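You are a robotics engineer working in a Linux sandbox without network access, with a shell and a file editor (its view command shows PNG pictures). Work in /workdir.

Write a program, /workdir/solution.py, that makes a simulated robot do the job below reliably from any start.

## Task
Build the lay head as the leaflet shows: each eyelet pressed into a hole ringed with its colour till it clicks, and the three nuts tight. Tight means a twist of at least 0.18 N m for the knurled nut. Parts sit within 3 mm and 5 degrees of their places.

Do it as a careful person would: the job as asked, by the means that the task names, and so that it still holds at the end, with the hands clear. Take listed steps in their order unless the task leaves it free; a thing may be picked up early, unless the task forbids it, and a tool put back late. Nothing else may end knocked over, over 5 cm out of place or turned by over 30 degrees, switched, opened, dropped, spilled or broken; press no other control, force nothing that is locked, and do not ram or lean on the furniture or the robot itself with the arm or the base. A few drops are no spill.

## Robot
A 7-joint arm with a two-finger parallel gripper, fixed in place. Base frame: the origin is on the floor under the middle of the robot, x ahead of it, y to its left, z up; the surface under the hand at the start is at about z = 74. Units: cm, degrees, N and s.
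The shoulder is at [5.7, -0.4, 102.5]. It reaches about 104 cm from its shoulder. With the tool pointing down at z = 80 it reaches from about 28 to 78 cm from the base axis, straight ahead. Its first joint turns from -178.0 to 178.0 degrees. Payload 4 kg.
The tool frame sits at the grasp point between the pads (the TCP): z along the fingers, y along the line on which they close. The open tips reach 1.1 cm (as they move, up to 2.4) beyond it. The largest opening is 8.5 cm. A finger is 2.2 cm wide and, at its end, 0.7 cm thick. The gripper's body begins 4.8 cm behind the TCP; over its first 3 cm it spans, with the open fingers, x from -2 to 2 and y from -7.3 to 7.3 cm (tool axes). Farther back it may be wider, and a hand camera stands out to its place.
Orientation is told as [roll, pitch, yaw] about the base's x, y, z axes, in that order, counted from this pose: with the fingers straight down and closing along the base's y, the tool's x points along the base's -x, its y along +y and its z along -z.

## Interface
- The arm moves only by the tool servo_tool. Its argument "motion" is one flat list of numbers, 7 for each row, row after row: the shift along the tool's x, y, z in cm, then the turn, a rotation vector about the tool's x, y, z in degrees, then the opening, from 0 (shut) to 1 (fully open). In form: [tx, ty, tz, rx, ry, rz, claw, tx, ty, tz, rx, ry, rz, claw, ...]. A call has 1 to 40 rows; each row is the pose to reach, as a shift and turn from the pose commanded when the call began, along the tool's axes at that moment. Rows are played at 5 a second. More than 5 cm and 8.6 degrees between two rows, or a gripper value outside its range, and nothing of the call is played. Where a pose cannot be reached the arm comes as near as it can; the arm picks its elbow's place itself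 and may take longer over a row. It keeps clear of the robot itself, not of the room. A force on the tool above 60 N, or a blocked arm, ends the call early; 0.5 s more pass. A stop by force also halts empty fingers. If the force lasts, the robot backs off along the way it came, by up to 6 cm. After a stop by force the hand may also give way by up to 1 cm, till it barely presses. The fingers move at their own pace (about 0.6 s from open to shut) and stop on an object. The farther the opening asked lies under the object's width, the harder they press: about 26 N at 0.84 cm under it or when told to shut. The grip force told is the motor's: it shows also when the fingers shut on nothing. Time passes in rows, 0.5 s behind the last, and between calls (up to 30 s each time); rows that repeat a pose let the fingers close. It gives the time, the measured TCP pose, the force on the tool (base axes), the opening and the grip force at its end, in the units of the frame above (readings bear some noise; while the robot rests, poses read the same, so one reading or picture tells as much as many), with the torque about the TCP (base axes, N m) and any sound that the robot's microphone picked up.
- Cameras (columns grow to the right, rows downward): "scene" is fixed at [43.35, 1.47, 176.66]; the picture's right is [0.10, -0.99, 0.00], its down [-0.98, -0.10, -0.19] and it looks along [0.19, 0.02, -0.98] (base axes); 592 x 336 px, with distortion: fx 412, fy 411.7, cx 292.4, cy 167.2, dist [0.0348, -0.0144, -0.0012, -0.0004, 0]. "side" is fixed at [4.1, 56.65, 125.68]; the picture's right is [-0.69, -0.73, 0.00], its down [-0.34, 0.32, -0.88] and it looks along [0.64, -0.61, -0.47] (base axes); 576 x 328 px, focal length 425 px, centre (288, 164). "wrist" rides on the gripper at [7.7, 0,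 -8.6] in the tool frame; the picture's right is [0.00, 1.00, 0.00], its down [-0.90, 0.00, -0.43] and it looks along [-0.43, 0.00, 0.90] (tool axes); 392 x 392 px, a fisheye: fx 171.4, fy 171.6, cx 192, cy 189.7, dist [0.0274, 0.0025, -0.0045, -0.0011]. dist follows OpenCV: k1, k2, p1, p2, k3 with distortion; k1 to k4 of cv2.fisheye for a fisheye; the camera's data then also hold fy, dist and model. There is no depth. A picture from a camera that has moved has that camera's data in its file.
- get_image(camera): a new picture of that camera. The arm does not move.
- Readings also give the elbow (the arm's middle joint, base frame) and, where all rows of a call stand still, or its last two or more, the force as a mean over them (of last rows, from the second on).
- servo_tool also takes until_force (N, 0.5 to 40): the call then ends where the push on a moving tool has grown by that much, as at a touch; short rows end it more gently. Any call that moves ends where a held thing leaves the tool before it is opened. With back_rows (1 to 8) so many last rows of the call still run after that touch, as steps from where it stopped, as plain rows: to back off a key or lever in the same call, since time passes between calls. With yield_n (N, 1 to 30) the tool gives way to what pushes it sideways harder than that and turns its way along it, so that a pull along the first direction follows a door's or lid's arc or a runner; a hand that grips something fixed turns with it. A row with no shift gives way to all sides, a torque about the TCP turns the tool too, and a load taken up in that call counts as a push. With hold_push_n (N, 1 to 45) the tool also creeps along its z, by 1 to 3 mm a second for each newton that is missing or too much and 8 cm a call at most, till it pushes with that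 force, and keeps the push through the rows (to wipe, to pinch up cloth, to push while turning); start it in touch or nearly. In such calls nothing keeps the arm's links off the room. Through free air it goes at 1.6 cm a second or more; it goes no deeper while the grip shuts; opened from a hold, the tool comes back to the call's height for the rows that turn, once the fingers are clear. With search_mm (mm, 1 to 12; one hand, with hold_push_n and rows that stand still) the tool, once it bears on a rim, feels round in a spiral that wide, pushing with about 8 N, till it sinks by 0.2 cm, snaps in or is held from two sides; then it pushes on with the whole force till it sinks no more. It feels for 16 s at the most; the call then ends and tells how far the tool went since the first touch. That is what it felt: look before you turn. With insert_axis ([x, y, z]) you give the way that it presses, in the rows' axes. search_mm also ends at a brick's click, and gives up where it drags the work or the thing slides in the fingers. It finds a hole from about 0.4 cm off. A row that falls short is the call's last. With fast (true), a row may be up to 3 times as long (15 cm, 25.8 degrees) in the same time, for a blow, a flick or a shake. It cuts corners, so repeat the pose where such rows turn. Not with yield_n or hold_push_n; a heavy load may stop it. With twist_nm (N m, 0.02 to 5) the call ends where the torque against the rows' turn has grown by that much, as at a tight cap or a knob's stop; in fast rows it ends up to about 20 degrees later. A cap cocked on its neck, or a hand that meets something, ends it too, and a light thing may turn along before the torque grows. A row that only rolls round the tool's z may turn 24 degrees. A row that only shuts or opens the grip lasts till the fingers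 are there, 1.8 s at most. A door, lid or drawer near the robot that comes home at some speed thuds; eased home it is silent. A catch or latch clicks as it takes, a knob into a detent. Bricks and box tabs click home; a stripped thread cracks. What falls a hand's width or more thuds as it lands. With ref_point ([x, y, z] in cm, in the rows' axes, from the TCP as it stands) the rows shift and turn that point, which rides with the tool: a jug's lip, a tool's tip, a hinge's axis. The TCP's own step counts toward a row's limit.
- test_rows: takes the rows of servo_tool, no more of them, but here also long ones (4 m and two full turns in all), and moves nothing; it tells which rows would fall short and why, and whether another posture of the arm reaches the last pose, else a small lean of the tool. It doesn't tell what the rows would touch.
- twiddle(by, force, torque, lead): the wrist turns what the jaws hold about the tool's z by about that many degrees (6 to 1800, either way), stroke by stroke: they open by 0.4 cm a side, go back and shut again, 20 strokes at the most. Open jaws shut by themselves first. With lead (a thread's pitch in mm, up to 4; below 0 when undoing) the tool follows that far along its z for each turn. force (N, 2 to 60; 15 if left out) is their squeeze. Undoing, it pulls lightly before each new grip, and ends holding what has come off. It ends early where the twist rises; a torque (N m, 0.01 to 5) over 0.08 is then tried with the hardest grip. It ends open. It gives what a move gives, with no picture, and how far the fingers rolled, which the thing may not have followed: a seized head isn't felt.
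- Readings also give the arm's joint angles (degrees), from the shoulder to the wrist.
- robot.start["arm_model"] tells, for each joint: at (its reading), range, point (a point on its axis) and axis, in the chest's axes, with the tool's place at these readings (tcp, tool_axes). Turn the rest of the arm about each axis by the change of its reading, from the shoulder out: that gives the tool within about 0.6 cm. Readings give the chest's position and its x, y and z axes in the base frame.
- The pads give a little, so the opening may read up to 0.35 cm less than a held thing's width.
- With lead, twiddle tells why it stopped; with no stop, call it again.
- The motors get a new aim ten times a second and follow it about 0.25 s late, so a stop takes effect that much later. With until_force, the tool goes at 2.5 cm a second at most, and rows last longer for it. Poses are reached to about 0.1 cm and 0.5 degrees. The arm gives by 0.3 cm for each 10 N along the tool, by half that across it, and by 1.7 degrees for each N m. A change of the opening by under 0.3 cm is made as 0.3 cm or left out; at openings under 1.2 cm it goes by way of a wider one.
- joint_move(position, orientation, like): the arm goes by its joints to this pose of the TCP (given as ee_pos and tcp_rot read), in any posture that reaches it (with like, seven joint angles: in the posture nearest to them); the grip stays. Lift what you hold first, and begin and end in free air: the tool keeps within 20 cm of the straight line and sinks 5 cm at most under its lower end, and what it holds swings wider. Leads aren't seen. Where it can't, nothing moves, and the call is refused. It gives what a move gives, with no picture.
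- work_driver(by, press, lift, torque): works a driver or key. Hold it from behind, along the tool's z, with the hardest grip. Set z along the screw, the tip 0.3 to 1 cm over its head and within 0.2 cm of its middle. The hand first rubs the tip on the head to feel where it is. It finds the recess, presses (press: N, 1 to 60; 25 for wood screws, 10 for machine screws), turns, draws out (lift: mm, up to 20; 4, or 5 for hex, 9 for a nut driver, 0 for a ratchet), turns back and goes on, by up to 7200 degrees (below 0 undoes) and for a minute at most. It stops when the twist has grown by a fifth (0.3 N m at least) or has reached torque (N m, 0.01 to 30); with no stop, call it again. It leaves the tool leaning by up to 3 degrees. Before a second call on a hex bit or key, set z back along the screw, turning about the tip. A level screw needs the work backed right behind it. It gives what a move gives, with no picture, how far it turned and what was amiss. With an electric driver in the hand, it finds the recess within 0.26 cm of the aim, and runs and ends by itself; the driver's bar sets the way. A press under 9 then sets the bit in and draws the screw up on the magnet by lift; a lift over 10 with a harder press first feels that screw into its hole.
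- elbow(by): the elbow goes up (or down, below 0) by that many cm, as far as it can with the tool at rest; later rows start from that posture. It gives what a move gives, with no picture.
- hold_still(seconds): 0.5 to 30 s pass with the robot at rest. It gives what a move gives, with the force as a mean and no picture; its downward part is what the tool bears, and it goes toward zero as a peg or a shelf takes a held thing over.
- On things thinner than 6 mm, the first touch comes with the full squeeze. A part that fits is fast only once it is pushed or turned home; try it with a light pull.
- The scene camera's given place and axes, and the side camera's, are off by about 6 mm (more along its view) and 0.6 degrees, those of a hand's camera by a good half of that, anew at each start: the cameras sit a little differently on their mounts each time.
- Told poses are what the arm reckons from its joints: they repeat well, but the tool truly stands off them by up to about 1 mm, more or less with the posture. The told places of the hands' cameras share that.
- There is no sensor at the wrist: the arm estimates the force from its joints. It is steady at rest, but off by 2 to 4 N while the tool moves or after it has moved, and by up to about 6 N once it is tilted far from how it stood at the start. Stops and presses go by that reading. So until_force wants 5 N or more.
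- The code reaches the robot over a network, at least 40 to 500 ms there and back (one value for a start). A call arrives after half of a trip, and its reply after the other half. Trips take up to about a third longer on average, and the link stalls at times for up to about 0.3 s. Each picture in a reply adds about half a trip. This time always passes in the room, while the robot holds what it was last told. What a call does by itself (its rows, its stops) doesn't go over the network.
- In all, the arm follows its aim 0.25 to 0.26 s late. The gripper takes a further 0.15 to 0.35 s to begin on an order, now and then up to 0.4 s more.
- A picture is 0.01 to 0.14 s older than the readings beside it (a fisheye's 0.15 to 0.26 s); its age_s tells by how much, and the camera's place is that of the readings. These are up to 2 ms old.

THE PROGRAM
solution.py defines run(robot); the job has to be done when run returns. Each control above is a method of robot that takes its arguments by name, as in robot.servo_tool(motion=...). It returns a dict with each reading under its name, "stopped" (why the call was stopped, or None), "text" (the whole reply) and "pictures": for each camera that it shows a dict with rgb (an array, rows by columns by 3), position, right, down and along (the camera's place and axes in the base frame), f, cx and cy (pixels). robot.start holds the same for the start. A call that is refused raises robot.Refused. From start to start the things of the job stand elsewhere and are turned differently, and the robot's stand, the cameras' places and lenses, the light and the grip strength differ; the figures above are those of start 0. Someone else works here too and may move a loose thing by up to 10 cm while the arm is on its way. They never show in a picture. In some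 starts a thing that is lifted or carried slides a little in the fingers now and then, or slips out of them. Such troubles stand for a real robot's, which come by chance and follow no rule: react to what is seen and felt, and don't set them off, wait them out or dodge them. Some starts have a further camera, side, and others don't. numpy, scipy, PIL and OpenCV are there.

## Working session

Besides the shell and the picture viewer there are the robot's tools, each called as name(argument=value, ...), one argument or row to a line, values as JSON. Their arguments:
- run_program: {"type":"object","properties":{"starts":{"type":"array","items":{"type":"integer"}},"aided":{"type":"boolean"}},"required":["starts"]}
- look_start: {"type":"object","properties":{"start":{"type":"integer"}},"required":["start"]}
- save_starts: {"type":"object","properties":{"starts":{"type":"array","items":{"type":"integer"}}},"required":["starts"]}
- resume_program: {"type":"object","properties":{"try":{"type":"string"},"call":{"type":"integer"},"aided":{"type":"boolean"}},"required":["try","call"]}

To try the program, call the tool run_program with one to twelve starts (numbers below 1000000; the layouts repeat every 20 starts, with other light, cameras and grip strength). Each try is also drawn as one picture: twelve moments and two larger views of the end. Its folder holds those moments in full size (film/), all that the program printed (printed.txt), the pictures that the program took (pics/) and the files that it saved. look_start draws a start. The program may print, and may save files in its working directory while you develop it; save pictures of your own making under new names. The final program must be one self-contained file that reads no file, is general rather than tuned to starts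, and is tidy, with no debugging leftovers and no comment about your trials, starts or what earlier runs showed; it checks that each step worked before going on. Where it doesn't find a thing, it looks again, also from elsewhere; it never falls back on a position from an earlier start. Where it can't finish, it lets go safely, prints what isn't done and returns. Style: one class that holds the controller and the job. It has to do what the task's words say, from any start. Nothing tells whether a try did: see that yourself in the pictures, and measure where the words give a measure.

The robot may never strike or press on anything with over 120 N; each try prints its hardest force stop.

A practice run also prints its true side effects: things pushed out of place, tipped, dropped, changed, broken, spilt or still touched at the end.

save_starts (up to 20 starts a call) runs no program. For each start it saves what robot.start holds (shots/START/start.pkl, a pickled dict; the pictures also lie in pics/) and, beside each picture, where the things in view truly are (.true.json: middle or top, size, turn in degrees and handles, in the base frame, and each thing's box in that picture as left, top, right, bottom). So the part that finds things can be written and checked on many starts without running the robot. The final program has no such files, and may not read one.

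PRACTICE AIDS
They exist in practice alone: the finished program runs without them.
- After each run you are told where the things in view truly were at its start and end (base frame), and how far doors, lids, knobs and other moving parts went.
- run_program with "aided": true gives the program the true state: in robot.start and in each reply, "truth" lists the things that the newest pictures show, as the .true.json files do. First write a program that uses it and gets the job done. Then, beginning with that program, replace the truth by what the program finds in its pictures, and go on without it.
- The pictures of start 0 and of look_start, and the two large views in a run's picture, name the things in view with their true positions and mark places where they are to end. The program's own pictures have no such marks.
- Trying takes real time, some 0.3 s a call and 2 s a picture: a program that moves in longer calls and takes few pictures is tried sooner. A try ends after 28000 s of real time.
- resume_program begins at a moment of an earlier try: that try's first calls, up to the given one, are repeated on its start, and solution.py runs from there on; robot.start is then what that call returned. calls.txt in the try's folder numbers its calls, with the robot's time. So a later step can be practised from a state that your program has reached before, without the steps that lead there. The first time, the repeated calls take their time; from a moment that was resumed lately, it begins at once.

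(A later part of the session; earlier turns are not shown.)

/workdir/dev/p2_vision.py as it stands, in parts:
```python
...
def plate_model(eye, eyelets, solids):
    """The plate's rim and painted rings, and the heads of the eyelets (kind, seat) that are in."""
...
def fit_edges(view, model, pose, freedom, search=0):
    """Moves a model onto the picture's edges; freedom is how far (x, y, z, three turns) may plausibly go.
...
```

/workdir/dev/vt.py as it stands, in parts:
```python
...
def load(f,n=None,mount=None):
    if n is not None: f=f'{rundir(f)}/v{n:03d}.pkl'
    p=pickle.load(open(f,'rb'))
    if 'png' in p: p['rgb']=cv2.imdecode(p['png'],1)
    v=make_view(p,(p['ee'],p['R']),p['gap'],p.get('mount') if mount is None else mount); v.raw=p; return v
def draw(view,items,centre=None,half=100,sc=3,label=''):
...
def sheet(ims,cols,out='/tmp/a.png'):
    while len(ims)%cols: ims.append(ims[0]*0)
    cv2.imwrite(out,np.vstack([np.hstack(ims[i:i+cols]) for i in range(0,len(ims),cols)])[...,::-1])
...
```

View /tmp/a.png

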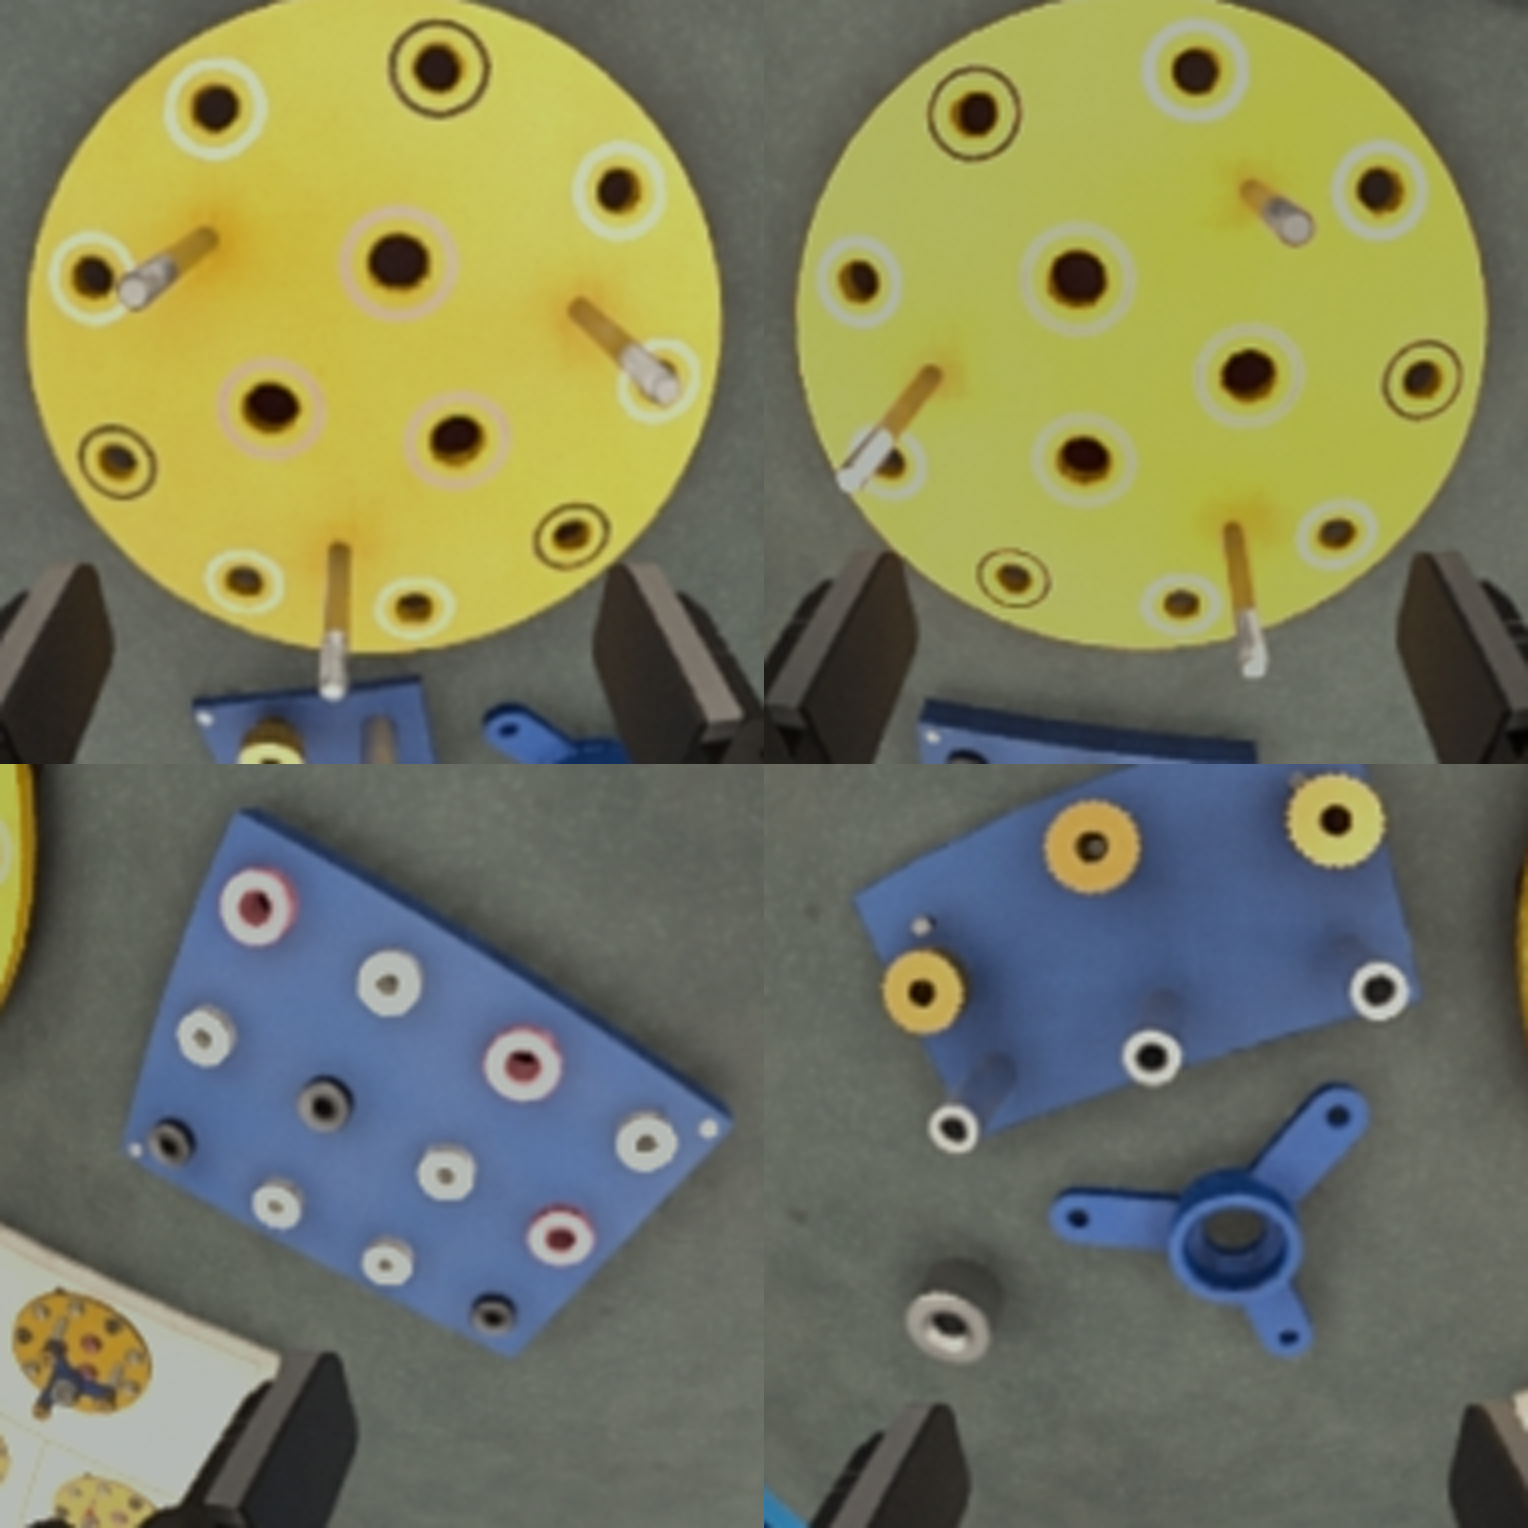

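run_program(
  starts=[1,2,3,4,5,6,7,17],
  aided=true,
)

```text
start 1: the program crashed; ended at 55 s after 29 calls; force stops 0; side effects: none; picture: runs/008_start1/film.png
truly, at the start (base frame, cm): lay plate middle [69.8, 2.0, 78.4], turned -88.0 degrees; die carrier middle [74.2, -21.4, 75.1], turned -95.0 degrees; closing die middle [61.9, -33.7, 75.4], turned -73.0 degrees; long spacer middle [62.0, -13.5, 77.3], turned -90.0 degrees; long spacer middle [62.0, -20.0, 77.3], turned -90.0 degrees; long spacer middle [62.0, -26.5, 77.3], turned -90.0 degrees; pink eyelet middle [58.5, 34.8, 75.6], turned -90.0 degrees; pink eyelet middle [64.1, 40.2, 75.6], turned -90.0 degrees; pink eyelet middle [58.5, 24.0, 75.6], turned -90.0 degrees; black eyelet middle [64.1, 29.4, 75.6], turned -90.0 degrees; white eyelet middle [69.7, 34.8, 75.6], turned -90.0 degrees; white eyelet middle [58.5, 40.2, 75.6], turned -86.0 degrees; black eyelet middle [69.7, 24.0, 75.6], turned -90.0 degrees; white eyelet middle [58.5, 29.4, 75.6], turned -91.0 degrees; white eyelet middle [64.1, 34.8, 75.6], turned -90.0 degrees; black eyelet middle [69.7, 40.2, 75.6], turned -90.0 degrees
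truly, at the end (base frame, cm): lay plate middle [69.8, 2.0, 78.4], turned -88.0 degrees; die carrier middle [74.2, -21.4, 75.1], turned -95.0 degrees; closing die middle [61.9, -33.7, 75.4], turned -73.0 degrees; long spacer middle [62.0, -13.5, 77.3], turned -90.0 degrees; long spacer middle [62.0, -20.0, 77.3], turned -90.0 degrees; long spacer middle [62.0, -26.5, 77.3], turned -90.0 degrees; pink eyelet middle [58.5, 34.8, 75.6], turned -90.0 degrees; pink eyelet middle [64.1, 40.2, 75.6], turned -90.0 degrees; pink eyelet middle [58.5, 24.0, 75.6], turned -90.0 degrees; black eyelet middle [64.1, 29.4, 75.6], turned -90.0 degrees; white eyelet middle [69.7, 34.8, 75.6], turned -90.0 degrees; white eyelet middle [58.5, 40.2, 75.6], turned -86.0 degrees; black eyelet middle [69.7, 24.0, 75.6], turned -90.0 degrees; white eyelet middle [58.5, 29.4, 75.6], turned -91.0 degrees; white eyelet middle [64.1, 34.8, 75.6], turned -90.0 degrees; black eyelet middle [69.7, 40.2, 75.6], turned -90.0 degrees
Traceback (most recent call last):
  File "solution.py", line 731, in run
    try: _run(_Proxy(robot))
         ~~~~^^^^^^^^^^^^^^^
  File "solution.py", line 673, in run
    b=LayHeadBuilder(robot); b.take_work_posture(); b.prepare()
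                                                    ~~~~~~~~~^^
  File "solution.py", line 718, in g
    try: out=f(s,*a,**k)
             ~^^^^^^^^^^
  File "solution.py", line 670, in prepare
    self.calibrate()
    ~~~~~~~~~~~~~~^^
  File "solution.py", line 718, in g
    try: out=f(s,*a,**k)
             ~^^^^^^^^^^
  File "solution.py", line 662, in calibrate
    raise RuntimeError("the pictures of the plate disagree")
RuntimeError: the pictures of the plate disagree

start 2: the program crashed; ended at 54 s after 29 calls; force stops 0; side effects: none; picture: runs/008_start2/film.png
truly, at the start (base frame, cm): lay plate middle [63.1, 6.0, 78.4], turned -74.0 degrees; die carrier middle [84.0, -20.1, 75.1], turned -86.0 degrees; closing die middle [74.0, -33.6, 75.4], turned -94.0 degrees; long spacer middle [62.0, -13.5, 77.3], turned -90.0 degrees; long spacer middle [62.0, -20.0, 77.3], turned -90.0 degrees; long spacer middle [62.0, -26.5, 77.3], turned -90.0 degrees; pink eyelet middle [58.5, 34.8, 75.6], turned -90.0 degrees; pink eyelet middle [64.1, 40.2, 75.6], turned -90.0 degrees; pink eyelet middle [58.5, 24.0, 75.6], turned -90.0 degrees; black eyelet middle [64.1, 29.4, 75.6], turned -90.0 degrees; white eyelet middle [69.7, 34.8, 75.6], turned -90.0 degrees; white eyelet middle [58.5, 40.2, 75.6], turned -90.0 degrees; black eyelet middle [69.7, 24.0, 75.6], turned -90.0 degrees; white eyelet middle [58.5, 29.4, 75.6], turned -90.0 degrees; white eyelet middle [64.1, 34.8, 75.6], turned -90.0 degrees; black eyelet middle [69.7, 40.2, 75.6], turned -90.0 degrees
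truly, at the end (base frame, cm): lay plate middle [63.1, 6.0, 78.4], turned -74.0 degrees; die carrier middle [84.0, -20.1, 75.1], turned -86.0 degrees; closing die middle [74.0, -33.6, 75.4], turned -94.0 degrees; long spacer middle [62.0, -13.5, 77.3], turned -90.0 degrees; long spacer middle [62.0, -20.0, 77.3], turned -90.0 degrees; long spacer middle [62.0, -26.5, 77.3], turned -90.0 degrees; pink eyelet middle [58.5, 34.8, 75.6], turned -90.0 degrees; pink eyelet middle [64.1, 40.2, 75.6], turned -90.0 degrees; pink eyelet middle [58.5, 24.0, 75.6], turned -90.0 degrees; black eyelet middle [64.1, 29.4, 75.6], turned -90.0 degrees; white eyelet middle [69.7, 34.8, 75.6], turned -90.0 degrees; white eyelet middle [58.5, 40.2, 75.6], turned -90.0 degrees; black eyelet middle [69.7, 24.0, 75.6], turned -90.0 degrees; white eyelet middle [58.5, 29.4, 75.6], turned -90.0 degrees; white eyelet middle [64.1, 34.8, 75.6], turned -90.0 degrees; black eyelet middle [69.7, 40.2, 75.6], turned -90.0 degrees
Traceback (most recent call last):
  File "solution.py", line 731, in run
    try: _run(_Proxy(robot))
         ~~~~^^^^^^^^^^^^^^^
  File "solution.py", line 673, in run
    b=LayHeadBuilder(robot); b.take_work_posture(); b.prepare()
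                                                    ~~~~~~~~~^^
  File "solution.py", line 718, in g
    try: out=f(s,*a,**k)
             ~^^^^^^^^^^
  File "solution.py", line 670, in prepare
    self.calibrate()
    ~~~~~~~~~~~~~~^^
  File "solution.py", line 718, in g
    try: out=f(s,*a,**k)
             ~^^^^^^^^^^
  File "solution.py", line 662, in calibrate
    raise RuntimeError("the pictures of the plate disagree")
RuntimeError: the pictures of the plate disagree

start 3: the program crashed; ended at 55 s after 29 calls; force stops 0; side effects: none; picture: runs/008_start3/film.png
truly, at the start (base frame, cm): lay plate middle [64.1, 7.0, 78.4], turned -93.0 degrees; die carrier middle [74.9, -16.9, 75.1], turned -63.0 degrees; closing die middle [58.6, -33.1, 75.4], turned -77.0 degrees; long spacer middle [62.0, -13.5, 77.3], turned -90.0 degrees; long spacer middle [62.0, -20.0, 77.3], turned -90.0 degrees; long spacer middle [62.0, -26.5, 77.3], turned -90.0 degrees; pink eyelet middle [58.5, 34.8, 75.6], turned -90.0 degrees; pink eyelet middle [64.1, 40.2, 75.6], turned -90.0 degrees; pink eyelet middle [58.5, 24.0, 75.6], turned -90.0 degrees; black eyelet middle [64.0, 29.4, 75.6], turned -87.0 degrees; white eyelet middle [69.7, 34.8, 75.6], turned -90.0 degrees; white eyelet middle [58.5, 40.2, 75.6], turned -90.0 degrees; black eyelet middle [69.7, 24.0, 75.6], turned -90.0 degrees; white eyelet middle [58.5, 29.4, 75.6], turned -90.0 degrees; white eyelet middle [64.1, 34.8, 75.6], turned -90.0 degrees; black eyelet middle [69.7, 40.2, 75.6], turned -90.0 degrees
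truly, at the end (base frame, cm): lay plate middle [64.1, 7.0, 78.4], turned -93.0 degrees; die carrier middle [74.9, -16.9, 75.1], turned -63.0 degrees; closing die middle [58.6, -33.1, 75.4], turned -77.0 degrees; long spacer middle [62.0, -13.5, 77.3], turned -90.0 degrees; long spacer middle [62.0, -20.0, 77.3], turned -90.0 degrees; long spacer middle [62.0, -26.5, 77.3], turned -90.0 degrees; pink eyelet middle [58.5, 34.8, 75.6], turned -90.0 degrees; pink eyelet middle [64.1, 40.2, 75.6], turned -90.0 degrees; pink eyelet middle [58.5, 24.0, 75.6], turned -90.0 degrees; black eyelet middle [64.0, 29.4, 75.6], turned -87.0 degrees; white eyelet middle [69.7, 34.8, 75.6], turned -90.0 degrees; white eyelet middle [58.5, 40.2, 75.6], turned -90.0 degrees; black eyelet middle [69.7, 24.0, 75.6], turned -90.0 degrees; white eyelet middle [58.5, 29.4, 75.6], turned -90.0 degrees; white eyelet middle [64.1, 34.8, 75.6], turned -90.0 degrees; black eyelet middle [69.7, 40.2, 75.6], turned -90.0 degrees
Traceback (most recent call last):
  File "solution.py", line 731, in run
    try: _run(_Proxy(robot))
         ~~~~^^^^^^^^^^^^^^^
  File "solution.py", line 673, in run
    b=LayHeadBuilder(robot); b.take_work_posture(); b.prepare()
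                                                    ~~~~~~~~~^^
  File "solution.py", line 718, in g
    try: out=f(s,*a,**k)
             ~^^^^^^^^^^
  File "solution.py", line 670, in prepare
    self.calibrate()
    ~~~~~~~~~~~~~~^^
  File "solution.py", line 718, in g
    try: out=f(s,*a,**k)
             ~^^^^^^^^^^
  File "solution.py", line 662, in calibrate
    raise RuntimeError("the pictures of the plate disagree")
RuntimeError: the pictures of the plate disagree

start 4: the program crashed; ended at 59 s after 29 calls; force stops 0; side effects: none; picture: runs/008_start4/film.png
truly, at the start (base frame, cm): lay plate middle [70.1, 4.4, 78.4], turned -92.0 degrees; die carrier middle [79.4, -21.3, 75.1], turned -87.0 degrees; closing die middle [67.1, -35.0, 75.4], turned -111.0 degrees; long spacer middle [62.0, -13.5, 77.3], turned -90.0 degrees; long spacer middle [62.0, -20.0, 77.3], turned -90.0 degrees; long spacer middle [62.0, -26.5, 77.3], turned -90.0 degrees; pink eyelet middle [58.5, 34.8, 75.6], turned -90.0 degrees; pink eyelet middle [64.1, 40.2, 75.6], turned -90.0 degrees; pink eyelet middle [58.5, 24.0, 75.6], turned -90.0 degrees; black eyelet middle [64.1, 29.4, 75.6], turned -90.0 degrees; white eyelet middle [69.7, 34.8, 75.6], turned -90.0 degrees; white eyelet middle [58.5, 40.2, 75.6], turned -90.0 degrees; black eyelet middle [69.7, 24.0, 75.6], turned -90.0 degrees; white eyelet middle [58.5, 29.4, 75.6], turned -90.0 degrees; white eyelet middle [64.1, 34.8, 75.6], turned -90.0 degrees; black eyelet middle [69.7, 40.2, 75.6], turned -90.0 degrees
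truly, at the end (base frame, cm): lay plate middle [70.1, 4.4, 78.4], turned -92.0 degrees; die carrier middle [79.4, -21.3, 75.1], turned -87.0 degrees; closing die middle [67.1, -35.0, 75.4], turned -111.0 degrees; long spacer middle [62.0, -13.5, 77.3], turned -90.0 degrees; long spacer middle [62.0, -20.0, 77.3], turned -90.0 degrees; long spacer middle [62.0, -26.5, 77.3], turned -90.0 degrees; pink eyelet middle [58.5, 34.8, 75.6], turned -90.0 degrees; pink eyelet middle [64.1, 40.2, 75.6], turned -90.0 degrees; pink eyelet middle [58.5, 24.0, 75.6], turned -90.0 degrees; black eyelet middle [64.1, 29.4, 75.6], turned -90.0 degrees; white eyelet middle [69.7, 34.8, 75.6], turned -90.0 degrees; white eyelet middle [58.5, 40.2, 75.6], turned -90.0 degrees; black eyelet middle [69.7, 24.0, 75.6], turned -90.0 degrees; white eyelet middle [58.5, 29.4, 75.6], turned -90.0 degrees; white eyelet middle [64.1, 34.8, 75.6], turned -90.0 degrees; black eyelet middle [69.7, 40.2, 75.6], turned -90.0 degrees
Traceback (most recent call last):
  File "solution.py", line 731, in run
    try: _run(_Proxy(robot))
         ~~~~^^^^^^^^^^^^^^^
  File "solution.py", line 673, in run
    b=LayHeadBuilder(robot); b.take_work_posture(); b.prepare()
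                                                    ~~~~~~~~~^^
  File "solution.py", line 718, in g
    try: out=f(s,*a,**k)
             ~^^^^^^^^^^
  File "solution.py", line 670, in prepare
    self.calibrate()
    ~~~~~~~~~~~~~~^^
  File "solution.py", line 718, in g
    try: out=f(s,*a,**k)
             ~^^^^^^^^^^
  File "solution.py", line 662, in calibrate
    raise RuntimeError("the pictures of the plate disagree")
RuntimeError: the pictures of the plate disagree

start 5: the program crashed; ended at 54 s after 29 calls; force stops 0; side effects: none; picture: runs/008_start5/film.png
truly, at the start (base frame, cm): lay plate middle [61.5, 4.2, 78.4], turned -108.0 degrees; die carrier middle [74.5, -21.8, 75.1], turned -102.0 degrees; closing die middle [66.0, -37.2, 75.4], turned -112.0 degrees; long spacer middle [62.0, -13.5, 77.3], turned -90.0 degrees; long spacer middle [62.0, -20.0, 77.3], turned -90.0 degrees; long spacer middle [62.0, -26.5, 77.3], turned -90.0 degrees; pink eyelet middle [58.5, 34.8, 75.6], turned -90.0 degrees; pink eyelet middle [64.1, 40.2, 75.6], turned -90.0 degrees; pink eyelet middle [58.5, 24.0, 75.6], turned -90.0 degrees; black eyelet middle [64.1, 29.4, 75.6], turned -90.0 degrees; white eyelet middle [69.7, 34.8, 75.6], turned -90.0 degrees; white eyelet middle [58.5, 40.2, 75.6], turned -80.0 degrees; black eyelet middle [69.7, 24.0, 75.6], turned -90.0 degrees; white eyelet middle [58.5, 29.4, 75.6], turned -90.0 degrees; white eyelet middle [64.1, 34.8, 75.6], turned -90.0 degrees; black eyelet middle [69.7, 40.2, 75.6], turned -90.0 degrees
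truly, at the end (base frame, cm): lay plate middle [61.5, 4.2, 78.4], turned -108.0 degrees; die carrier middle [74.5, -21.8, 75.1], turned -102.0 degrees; closing die middle [66.0, -37.2, 75.4], turned -112.0 degrees; long spacer middle [62.0, -13.5, 77.3], turned -90.0 degrees; long spacer middle [62.0, -20.0, 77.3], turned -90.0 degrees; long spacer middle [62.0, -26.5, 77.3], turned -90.0 degrees; pink eyelet middle [58.5, 34.8, 75.6], turned -90.0 degrees; pink eyelet middle [64.1, 40.2, 75.6], turned -90.0 degrees; pink eyelet middle [58.5, 24.0, 75.6], turned -90.0 degrees; black eyelet middle [64.1, 29.4, 75.6], turned -90.0 degrees; white eyelet middle [69.7, 34.8, 75.6], turned -90.0 degrees; white eyelet middle [58.5, 40.2, 75.6], turned -80.0 degrees; black eyelet middle [69.7, 24.0, 75.6], turned -90.0 degrees; white eyelet middle [58.5, 29.4, 75.6], turned -90.0 degrees; white eyelet middle [64.1, 34.8, 75.6], turned -90.0 degrees; black eyelet middle [69.7, 40.2, 75.6], turned -90.0 degrees
Traceback (most recent call last):
  File "solution.py", line 731, in run
    try: _run(_Proxy(robot))
         ~~~~^^^^^^^^^^^^^^^
  File "solution.py", line 673, in run
    b=LayHeadBuilder(robot); b.take_work_posture(); b.prepare()
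                                                    ~~~~~~~~~^^
  File "solution.py", line 718, in g
    try: out=f(s,*a,**k)
             ~^^^^^^^^^^
  File "solution.py", line 670, in prepare
    self.calibrate()
    ~~~~~~~~~~~~~~^^
  File "solution.py", line 718, in g
    try: out=f(s,*a,**k)
             ~^^^^^^^^^^
  File "solution.py", line 662, in calibrate
    raise RuntimeError("the pictures of the plate disagree")
RuntimeError: the pictures of the plate disagree

start 6: the program crashed; ended at 59 s after 29 calls; force stops 0; side effects: none; picture: runs/008_start6/film.png
truly, at the start (base frame, cm): lay plate middle [62.4, 5.6, 78.4], turned -87.0 degrees; die carrier middle [80.6, -19.9, 75.1], turned -116.0 degrees; closing die middle [63.0, -33.2, 75.4], turned -69.0 degrees; long spacer middle [62.0, -13.5, 77.3], turned -90.0 degrees; long spacer middle [62.0, -20.0, 77.3], turned -90.0 degrees; long spacer middle [62.0, -26.5, 77.3], turned -90.0 degrees; pink eyelet middle [58.5, 34.8, 75.6], turned -90.0 degrees; pink eyelet middle [64.1, 40.2, 75.6], turned -90.0 degrees; pink eyelet middle [58.5, 24.0, 75.6], turned -90.0 degrees; black eyelet middle [64.1, 29.4, 75.6], turned -90.0 degrees; white eyelet middle [69.7, 34.8, 75.6], turned -90.0 degrees; white eyelet middle [58.5, 40.2, 75.6], turned -90.0 degrees; black eyelet middle [69.7, 24.0, 75.6], turned -90.0 degrees; white eyelet middle [58.5, 29.4, 75.6], turned -90.0 degrees; white eyelet middle [64.1, 34.8, 75.6], turned -90.0 degrees; black eyelet middle [69.7, 40.2, 75.6], turned -90.0 degrees
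truly, at the end (base frame, cm): lay plate middle [62.4, 5.6, 78.4], turned -87.0 degrees; die carrier middle [80.6, -19.9, 75.1], turned -116.0 degrees; closing die middle [63.0, -33.2, 75.4], turned -69.0 degrees; long spacer middle [62.0, -13.5, 77.3], turned -90.0 degrees; long spacer middle [62.0, -20.0, 77.3], turned -90.0 degrees; long spacer middle [62.0, -26.5, 77.3], turned -90.0 degrees; pink eyelet middle [58.5, 34.8, 75.6], turned -90.0 degrees; pink eyelet middle [64.1, 40.2, 75.6], turned -90.0 degrees; pink eyelet middle [58.5, 24.0, 75.6], turned -90.0 degrees; black eyelet middle [64.1, 29.4, 75.6], turned -90.0 degrees; white eyelet middle [69.7, 34.8, 75.6], turned -90.0 degrees; white eyelet middle [58.5, 40.2, 75.6], turned -90.0 degrees; black eyelet middle [69.7, 24.0, 75.6], turned -90.0 degrees; white eyelet middle [58.5, 29.4, 75.6], turned -90.0 degrees; white eyelet middle [64.1, 34.8, 75.6], turned -90.0 degrees; black eyelet middle [69.7, 40.2, 75.6], turned -90.0 degrees
Traceback (most recent call last):
  File "solution.py", line 731, in run
    try: _run(_Proxy(robot))
         ~~~~^^^^^^^^^^^^^^^
  File "solution.py", line 673, in run
    b=LayHeadBuilder(robot); b.take_work_posture(); b.prepare()
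                                                    ~~~~~~~~~^^
  File "solution.py", line 718, in g
    try: out=f(s,*a,**k)
             ~^^^^^^^^^^
  File "solution.py", line 670, in prepare
    self.calibrate()
    ~~~~~~~~~~~~~~^^
  File "solution.py", line 718, in g
    try: out=f(s,*a,**k)
             ~^^^^^^^^^^
  File "solution.py", line 662, in calibrate
    raise RuntimeError("the pictures of the plate disagree")
RuntimeError: the pictures of the plate disagree

start 7: the program crashed; ended at 51 s after 29 calls; force stops 0; side effects: none; picture: runs/008_start7/film.png
truly, at the start (base frame, cm): lay plate middle [63.1, 6.4, 78.4], turned -78.0 degrees; die carrier middle [80.0, -22.0, 75.1], turned -118.0 degrees; closing die middle [68.1, -32.8, 75.4], turned -89.0 degrees; long spacer middle [62.0, -13.5, 77.3], turned -90.0 degrees; long spacer middle [62.0, -20.0, 77.3], turned -90.0 degrees; long spacer middle [62.0, -26.5, 77.3], turned -90.0 degrees; pink eyelet middle [58.5, 34.8, 75.6], turned -90.0 degrees; pink eyelet middle [64.1, 40.2, 75.6], turned -90.0 degrees; pink eyelet middle [58.5, 24.0, 75.6], turned -90.0 degrees; black eyelet middle [64.1, 29.4, 75.6], turned -90.0 degrees; white eyelet middle [69.7, 34.8, 75.6], turned -90.0 degrees; white eyelet middle [58.5, 40.2, 75.6], turned -90.0 degrees; black eyelet middle [69.7, 24.0, 75.6], turned -90.0 degrees; white eyelet middle [58.5, 29.4, 75.6], turned -90.0 degrees; white eyelet middle [64.1, 34.8, 75.6], turned -90.0 degrees; black eyelet middle [69.7, 40.2, 75.6], turned -90.0 degrees
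truly, at the end (base frame, cm): lay plate middle [63.1, 6.4, 78.4], turned -78.0 degrees; die carrier middle [80.0, -22.0, 75.1], turned -118.0 degrees; closing die middle [68.1, -32.8, 75.4], turned -89.0 degrees; long spacer middle [62.0, -13.5, 77.3], turned -90.0 degrees; long spacer middle [62.0, -20.0, 77.3], turned -90.0 degrees; long spacer middle [62.0, -26.5, 77.3], turned -90.0 degrees; pink eyelet middle [58.5, 34.8, 75.6], turned -90.0 degrees; pink eyelet middle [64.1, 40.2, 75.6], turned -90.0 degrees; pink eyelet middle [58.5, 24.0, 75.6], turned -90.0 degrees; black eyelet middle [64.1, 29.4, 75.6], turned -90.0 degrees; white eyelet middle [69.7, 34.8, 75.6], turned -90.0 degrees; white eyelet middle [58.5, 40.2, 75.6], turned -90.0 degrees; black eyelet middle [69.7, 24.0, 75.6], turned -90.0 degrees; white eyelet middle [58.5, 29.4, 75.6], turned -90.0 degrees; white eyelet middle [64.1, 34.8, 75.6], turned -90.0 degrees; black eyelet middle [69.7, 40.2, 75.6], turned -90.0 degrees
Traceback (most recent call last):
  File "solution.py", line 731, in run
    try: _run(_Proxy(robot))
         ~~~~^^^^^^^^^^^^^^^
  File "solution.py", line 673, in run
    b=LayHeadBuilder(robot); b.take_work_posture(); b.prepare()
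                                                    ~~~~~~~~~^^
  File "solution.py", line 718, in g
    try: out=f(s,*a,**k)
             ~^^^^^^^^^^
  File "solution.py", line 670, in prepare
    self.calibrate()
    ~~~~~~~~~~~~~~^^
  File "solution.py", line 718, in g
    try: out=f(s,*a,**k)
             ~^^^^^^^^^^
  File "solution.py", line 662, in calibrate
    raise RuntimeError("the pictures of the plate disagree")
RuntimeError: the pictures of the plate disagree

start 17: the program crashed; ended at 72 s after 29 calls; force stops 0; side effects: none; picture: runs/008_start17/film.png
truly, at the start (base frame, cm): lay plate middle [67.5, 6.6, 78.4], turned -80.0 degrees; die carrier middle [77.9, -21.9, 75.1], turned -94.0 degrees; closing die middle [69.3, -37.3, 75.4], turned -127.0 degrees; long spacer middle [62.0, -13.5, 77.3], turned -90.0 degrees; long spacer middle [62.0, -20.0, 77.3], turned -90.0 degrees; long spacer middle [62.0, -26.5, 77.3], turned -90.0 degrees; pink eyelet middle [58.5, 34.8, 75.6], turned -90.0 degrees; pink eyelet middle [64.1, 40.2, 75.6], turned -90.0 degrees; pink eyelet middle [58.5, 24.0, 75.6], turned -90.0 degrees; black eyelet middle [64.1, 29.4, 75.6], turned -90.0 degrees; white eyelet middle [69.7, 34.8, 75.6], turned -90.0 degrees; white eyelet middle [58.5, 40.3, 75.6], turned -86.0 degrees; black eyelet middle [69.7, 24.0, 75.6], turned -90.0 degrees; white eyelet middle [58.5, 29.4, 75.6], turned -90.0 degrees; white eyelet middle [64.1, 34.8, 75.6], turned -90.0 degrees; black eyelet middle [69.7, 40.2, 75.6], turned -90.0 degrees
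truly, at the end (base frame, cm): lay plate middle [67.5, 6.6, 78.4], turned -80.0 degrees; die carrier middle [77.9, -21.9, 75.1], turned -94.0 degrees; closing die middle [69.3, -37.3, 75.4], turned -127.0 degrees; long spacer middle [62.0, -13.5, 77.3], turned -90.0 degrees; long spacer middle [62.0, -20.0, 77.3], turned -90.0 degrees; long spacer middle [62.0, -26.5, 77.3], turned -90.0 degrees; pink eyelet middle [58.5, 34.8, 75.6], turned -90.0 degrees; pink eyelet middle [64.1, 40.2, 75.6], turned -90.0 degrees; pink eyelet middle [58.5, 24.0, 75.6], turned -90.0 degrees; black eyelet middle [64.1, 29.4, 75.6], turned -90.0 degrees; white eyelet middle [69.7, 34.8, 75.6], turned -90.0 degrees; white eyelet middle [58.5, 40.3, 75.6], turned -86.0 degrees; black eyelet middle [69.7, 24.0, 75.6], turned -90.0 degrees; white eyelet middle [58.5, 29.4, 75.6], turned -90.0 degrees; white eyelet middle [64.1, 34.8, 75.6], turned -90.0 degrees; black eyelet middle [69.7, 40.2, 75.6], turned -90.0 degrees
Traceback (most recent call last):
  File "solution.py", line 731, in run
    try: _run(_Proxy(robot))
         ~~~~^^^^^^^^^^^^^^^
  File "solution.py", line 673, in run
    b=LayHeadBuilder(robot); b.take_work_posture(); b.prepare()
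                                                    ~~~~~~~~~^^
  File "solution.py", line 718, in g
    try: out=f(s,*a,**k)
             ~^^^^^^^^^^
  File "solution.py", line 670, in prepare
    self.calibrate()
    ~~~~~~~~~~~~~~^^
  File "solution.py", line 718, in g
    try: out=f(s,*a,**k)
             ~^^^^^^^^^^
  File "solution.py", line 662, in calibrate
    raise RuntimeError("the pictures of the plate disagree")
RuntimeError: the pictures of the plate disagree
```

```bash
cd /workdir && tail -22 runs/008_start1/short.log | cut -c1-170; cat >> dev/vt.py <<'E'
E
cd dev; sed -i "s#^def rundir(r):.*#def rundir(r):\n    r=str(r).split('_'); return glob.glob(f'/workdir/runs/{int(r[0]):03d}_'+('start'+r[1] if len(r)>1 else '*'))[0]#" vt.py; python3 vt.py 8_1 4 0 1 2 3 4 5 6 7
```

```text
   #23 PIC v005
   #24 servo 49.8 [69.38  7.44 94.24] [0.3, 0.3, 49.6] e [-0.03 -0.04 -0.03] F [2.5, -0.2, 0.4] Mz -0.06 g 8.48 0.0 q [ -11   64  -71   44 -121  -96   20]   
   #25 hold_ 50.9 [69.38  7.43 94.24] [0.3, 0.3, 49.6] e  F [2.52, -0.25, 0.33] Mz -0.07 g 8.48 0.0 q    
   #26 PIC v006
   #27 servo 53.4 [69.29  1.45 87.72] [0.5, -0.1, 99.8] e [-0.12 -0.03 -0.05] F [1.4, 0.9, -0.4] Mz 0.09 g 8.48 0.1 q [ -20   70  -77   53 -114  -92   69]   
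   #28 hold_ 54.5 [69.31  1.46 87.76] [0.5, 0.0, 99.7] e  F [1.39, 0.85, -0.29] Mz 0.09 g 8.48 0.1 q    
   #29 PIC v007
   < fit_plate fit(P([69.66  2.59 76.38],[-0.7  0.6  1.5]),q=0.64,n=683)
   < fit_plate fit(P([69.14  1.95 76.42],[ 1.7 -0.9  1.1]),q=0.60,n=671)
   < fit_plate fit(P([69.36  1.58 76.6 ],[-0.2  0.8  1.2]),q=0.56,n=555)
   < fit_plate fit(P([69.43  1.41 76.5 ],[0.3 1.1 1.1]),q=0.56,n=552)
   < fit_plate fit(P([69.8   1.14 76.6 ],[1.4 0.2 0.8]),q=0.54,n=594)
   < fit_plate fit(P([70.36  1.49 76.46],[-0.4  0.2  0.6]),q=0.60,n=647)
   < fit_plate fit(P([69.99  1.91 76.24],[0.  0.6 1.7]),q=0.63,n=675)
   < fit_plate fit(P([69.88  1.91 76.26],[ 0.3 -0.1  0.6]),q=0.60,n=666)
   < fit_plate fit(P([69.92  1.99 76.35],[-0.   0.4  1.4]),q=0.56,n=556)
   < fit_plate fit(P([69.9   1.86 76.32],[0.2 0.2 0.8]),q=0.54,n=535)
   < fit_plate fit(P([69.88  1.95 76.34],[0.3 0.3 0.7]),q=0.53,n=583)
   < fit_plate fit(P([69.85  1.95 76.25],[-0.1  0.3  0.8]),q=0.61,n=658)
  ! calibrate RuntimeError('the pictures of the plate disagree')
 ! prepare RuntimeError('the pictures of the plate disagree')
 END mount [0. 0. 0. 0. 0. 0.] plate P([69.89  1.91 76.27],[0.  0.  0.9]) table 74.07 [] cpu 4.191475107
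```

View /tmp/a.png

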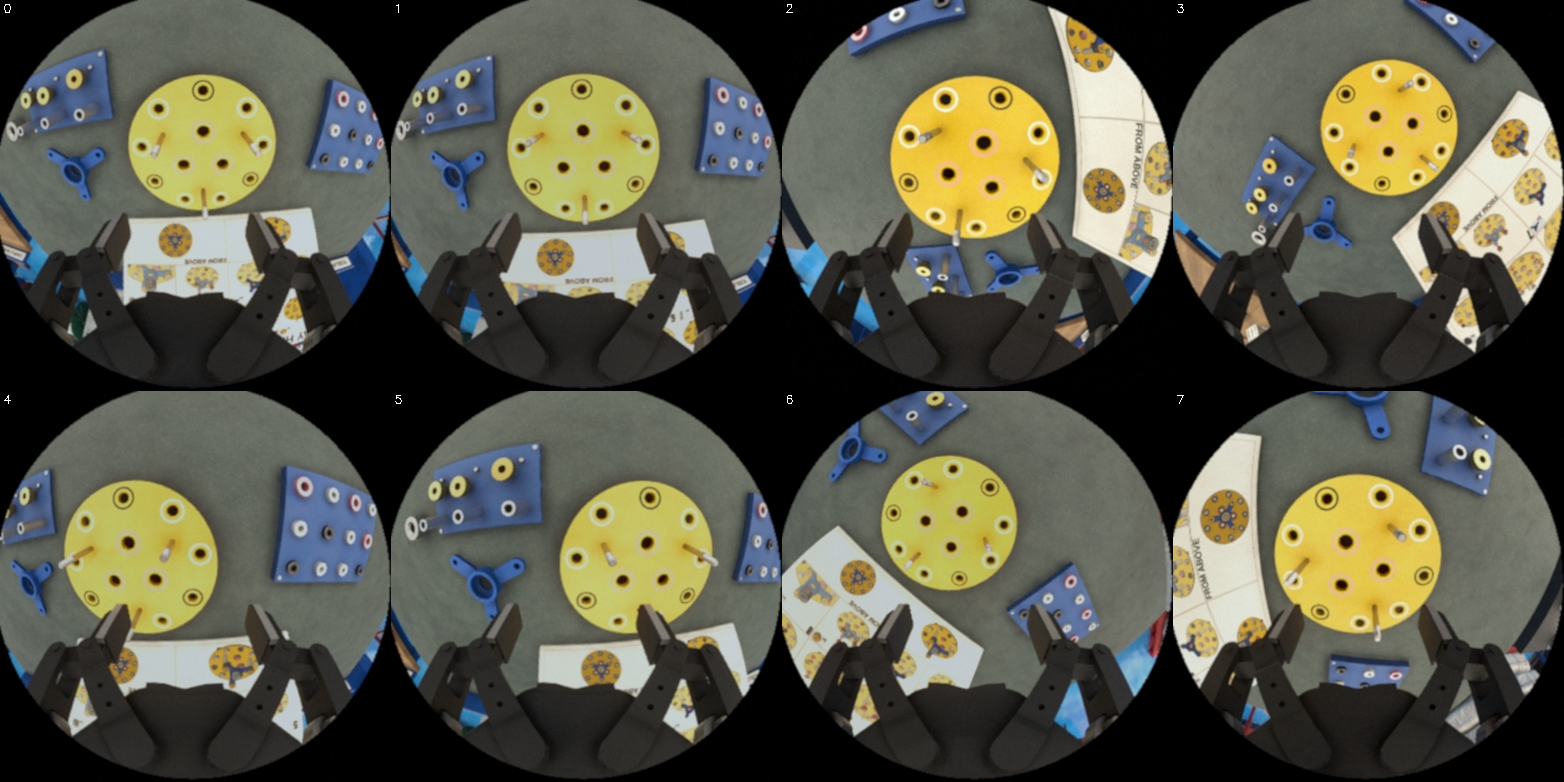

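```bash
cd /workdir/dev; python3 - <<'E'
from vt import *
ims=[]
M=lambda eye:plate_model(eye,[],studs)
for r,n in (('8_1',2),('8_1',4),('8_3',2),('8_5',4)):
    v=load(r,n); f=fit_edges(v,M,v.raw['plate'],(1,1,.5,1,1,2),9); print(f.quality,v.raw['f'],v.raw['fy'],v.raw['cx'],v.raw['cy'],v.raw['dist'])
    ims.append(draw(v,[(M,f.pose)],f.pose[0],half=95,sc=4))
sheet(ims,2)
E
```

```text
0.6353488372093024 171.4 171.6 192.0 189.7 [ 0.03  0.   -0.   -0.  ]
0.5623100303951368 171.4 171.6 192.0 189.7 [ 0.03  0.   -0.   -0.  ]
0.6709916589434661 171.4 171.6 192.0 189.7 [ 0.03  0.   -0.   -0.  ]
0.8251207729468599 171.4 171.6 192.0 189.7 [ 0.03  0.   -0.   -0.  ]
```

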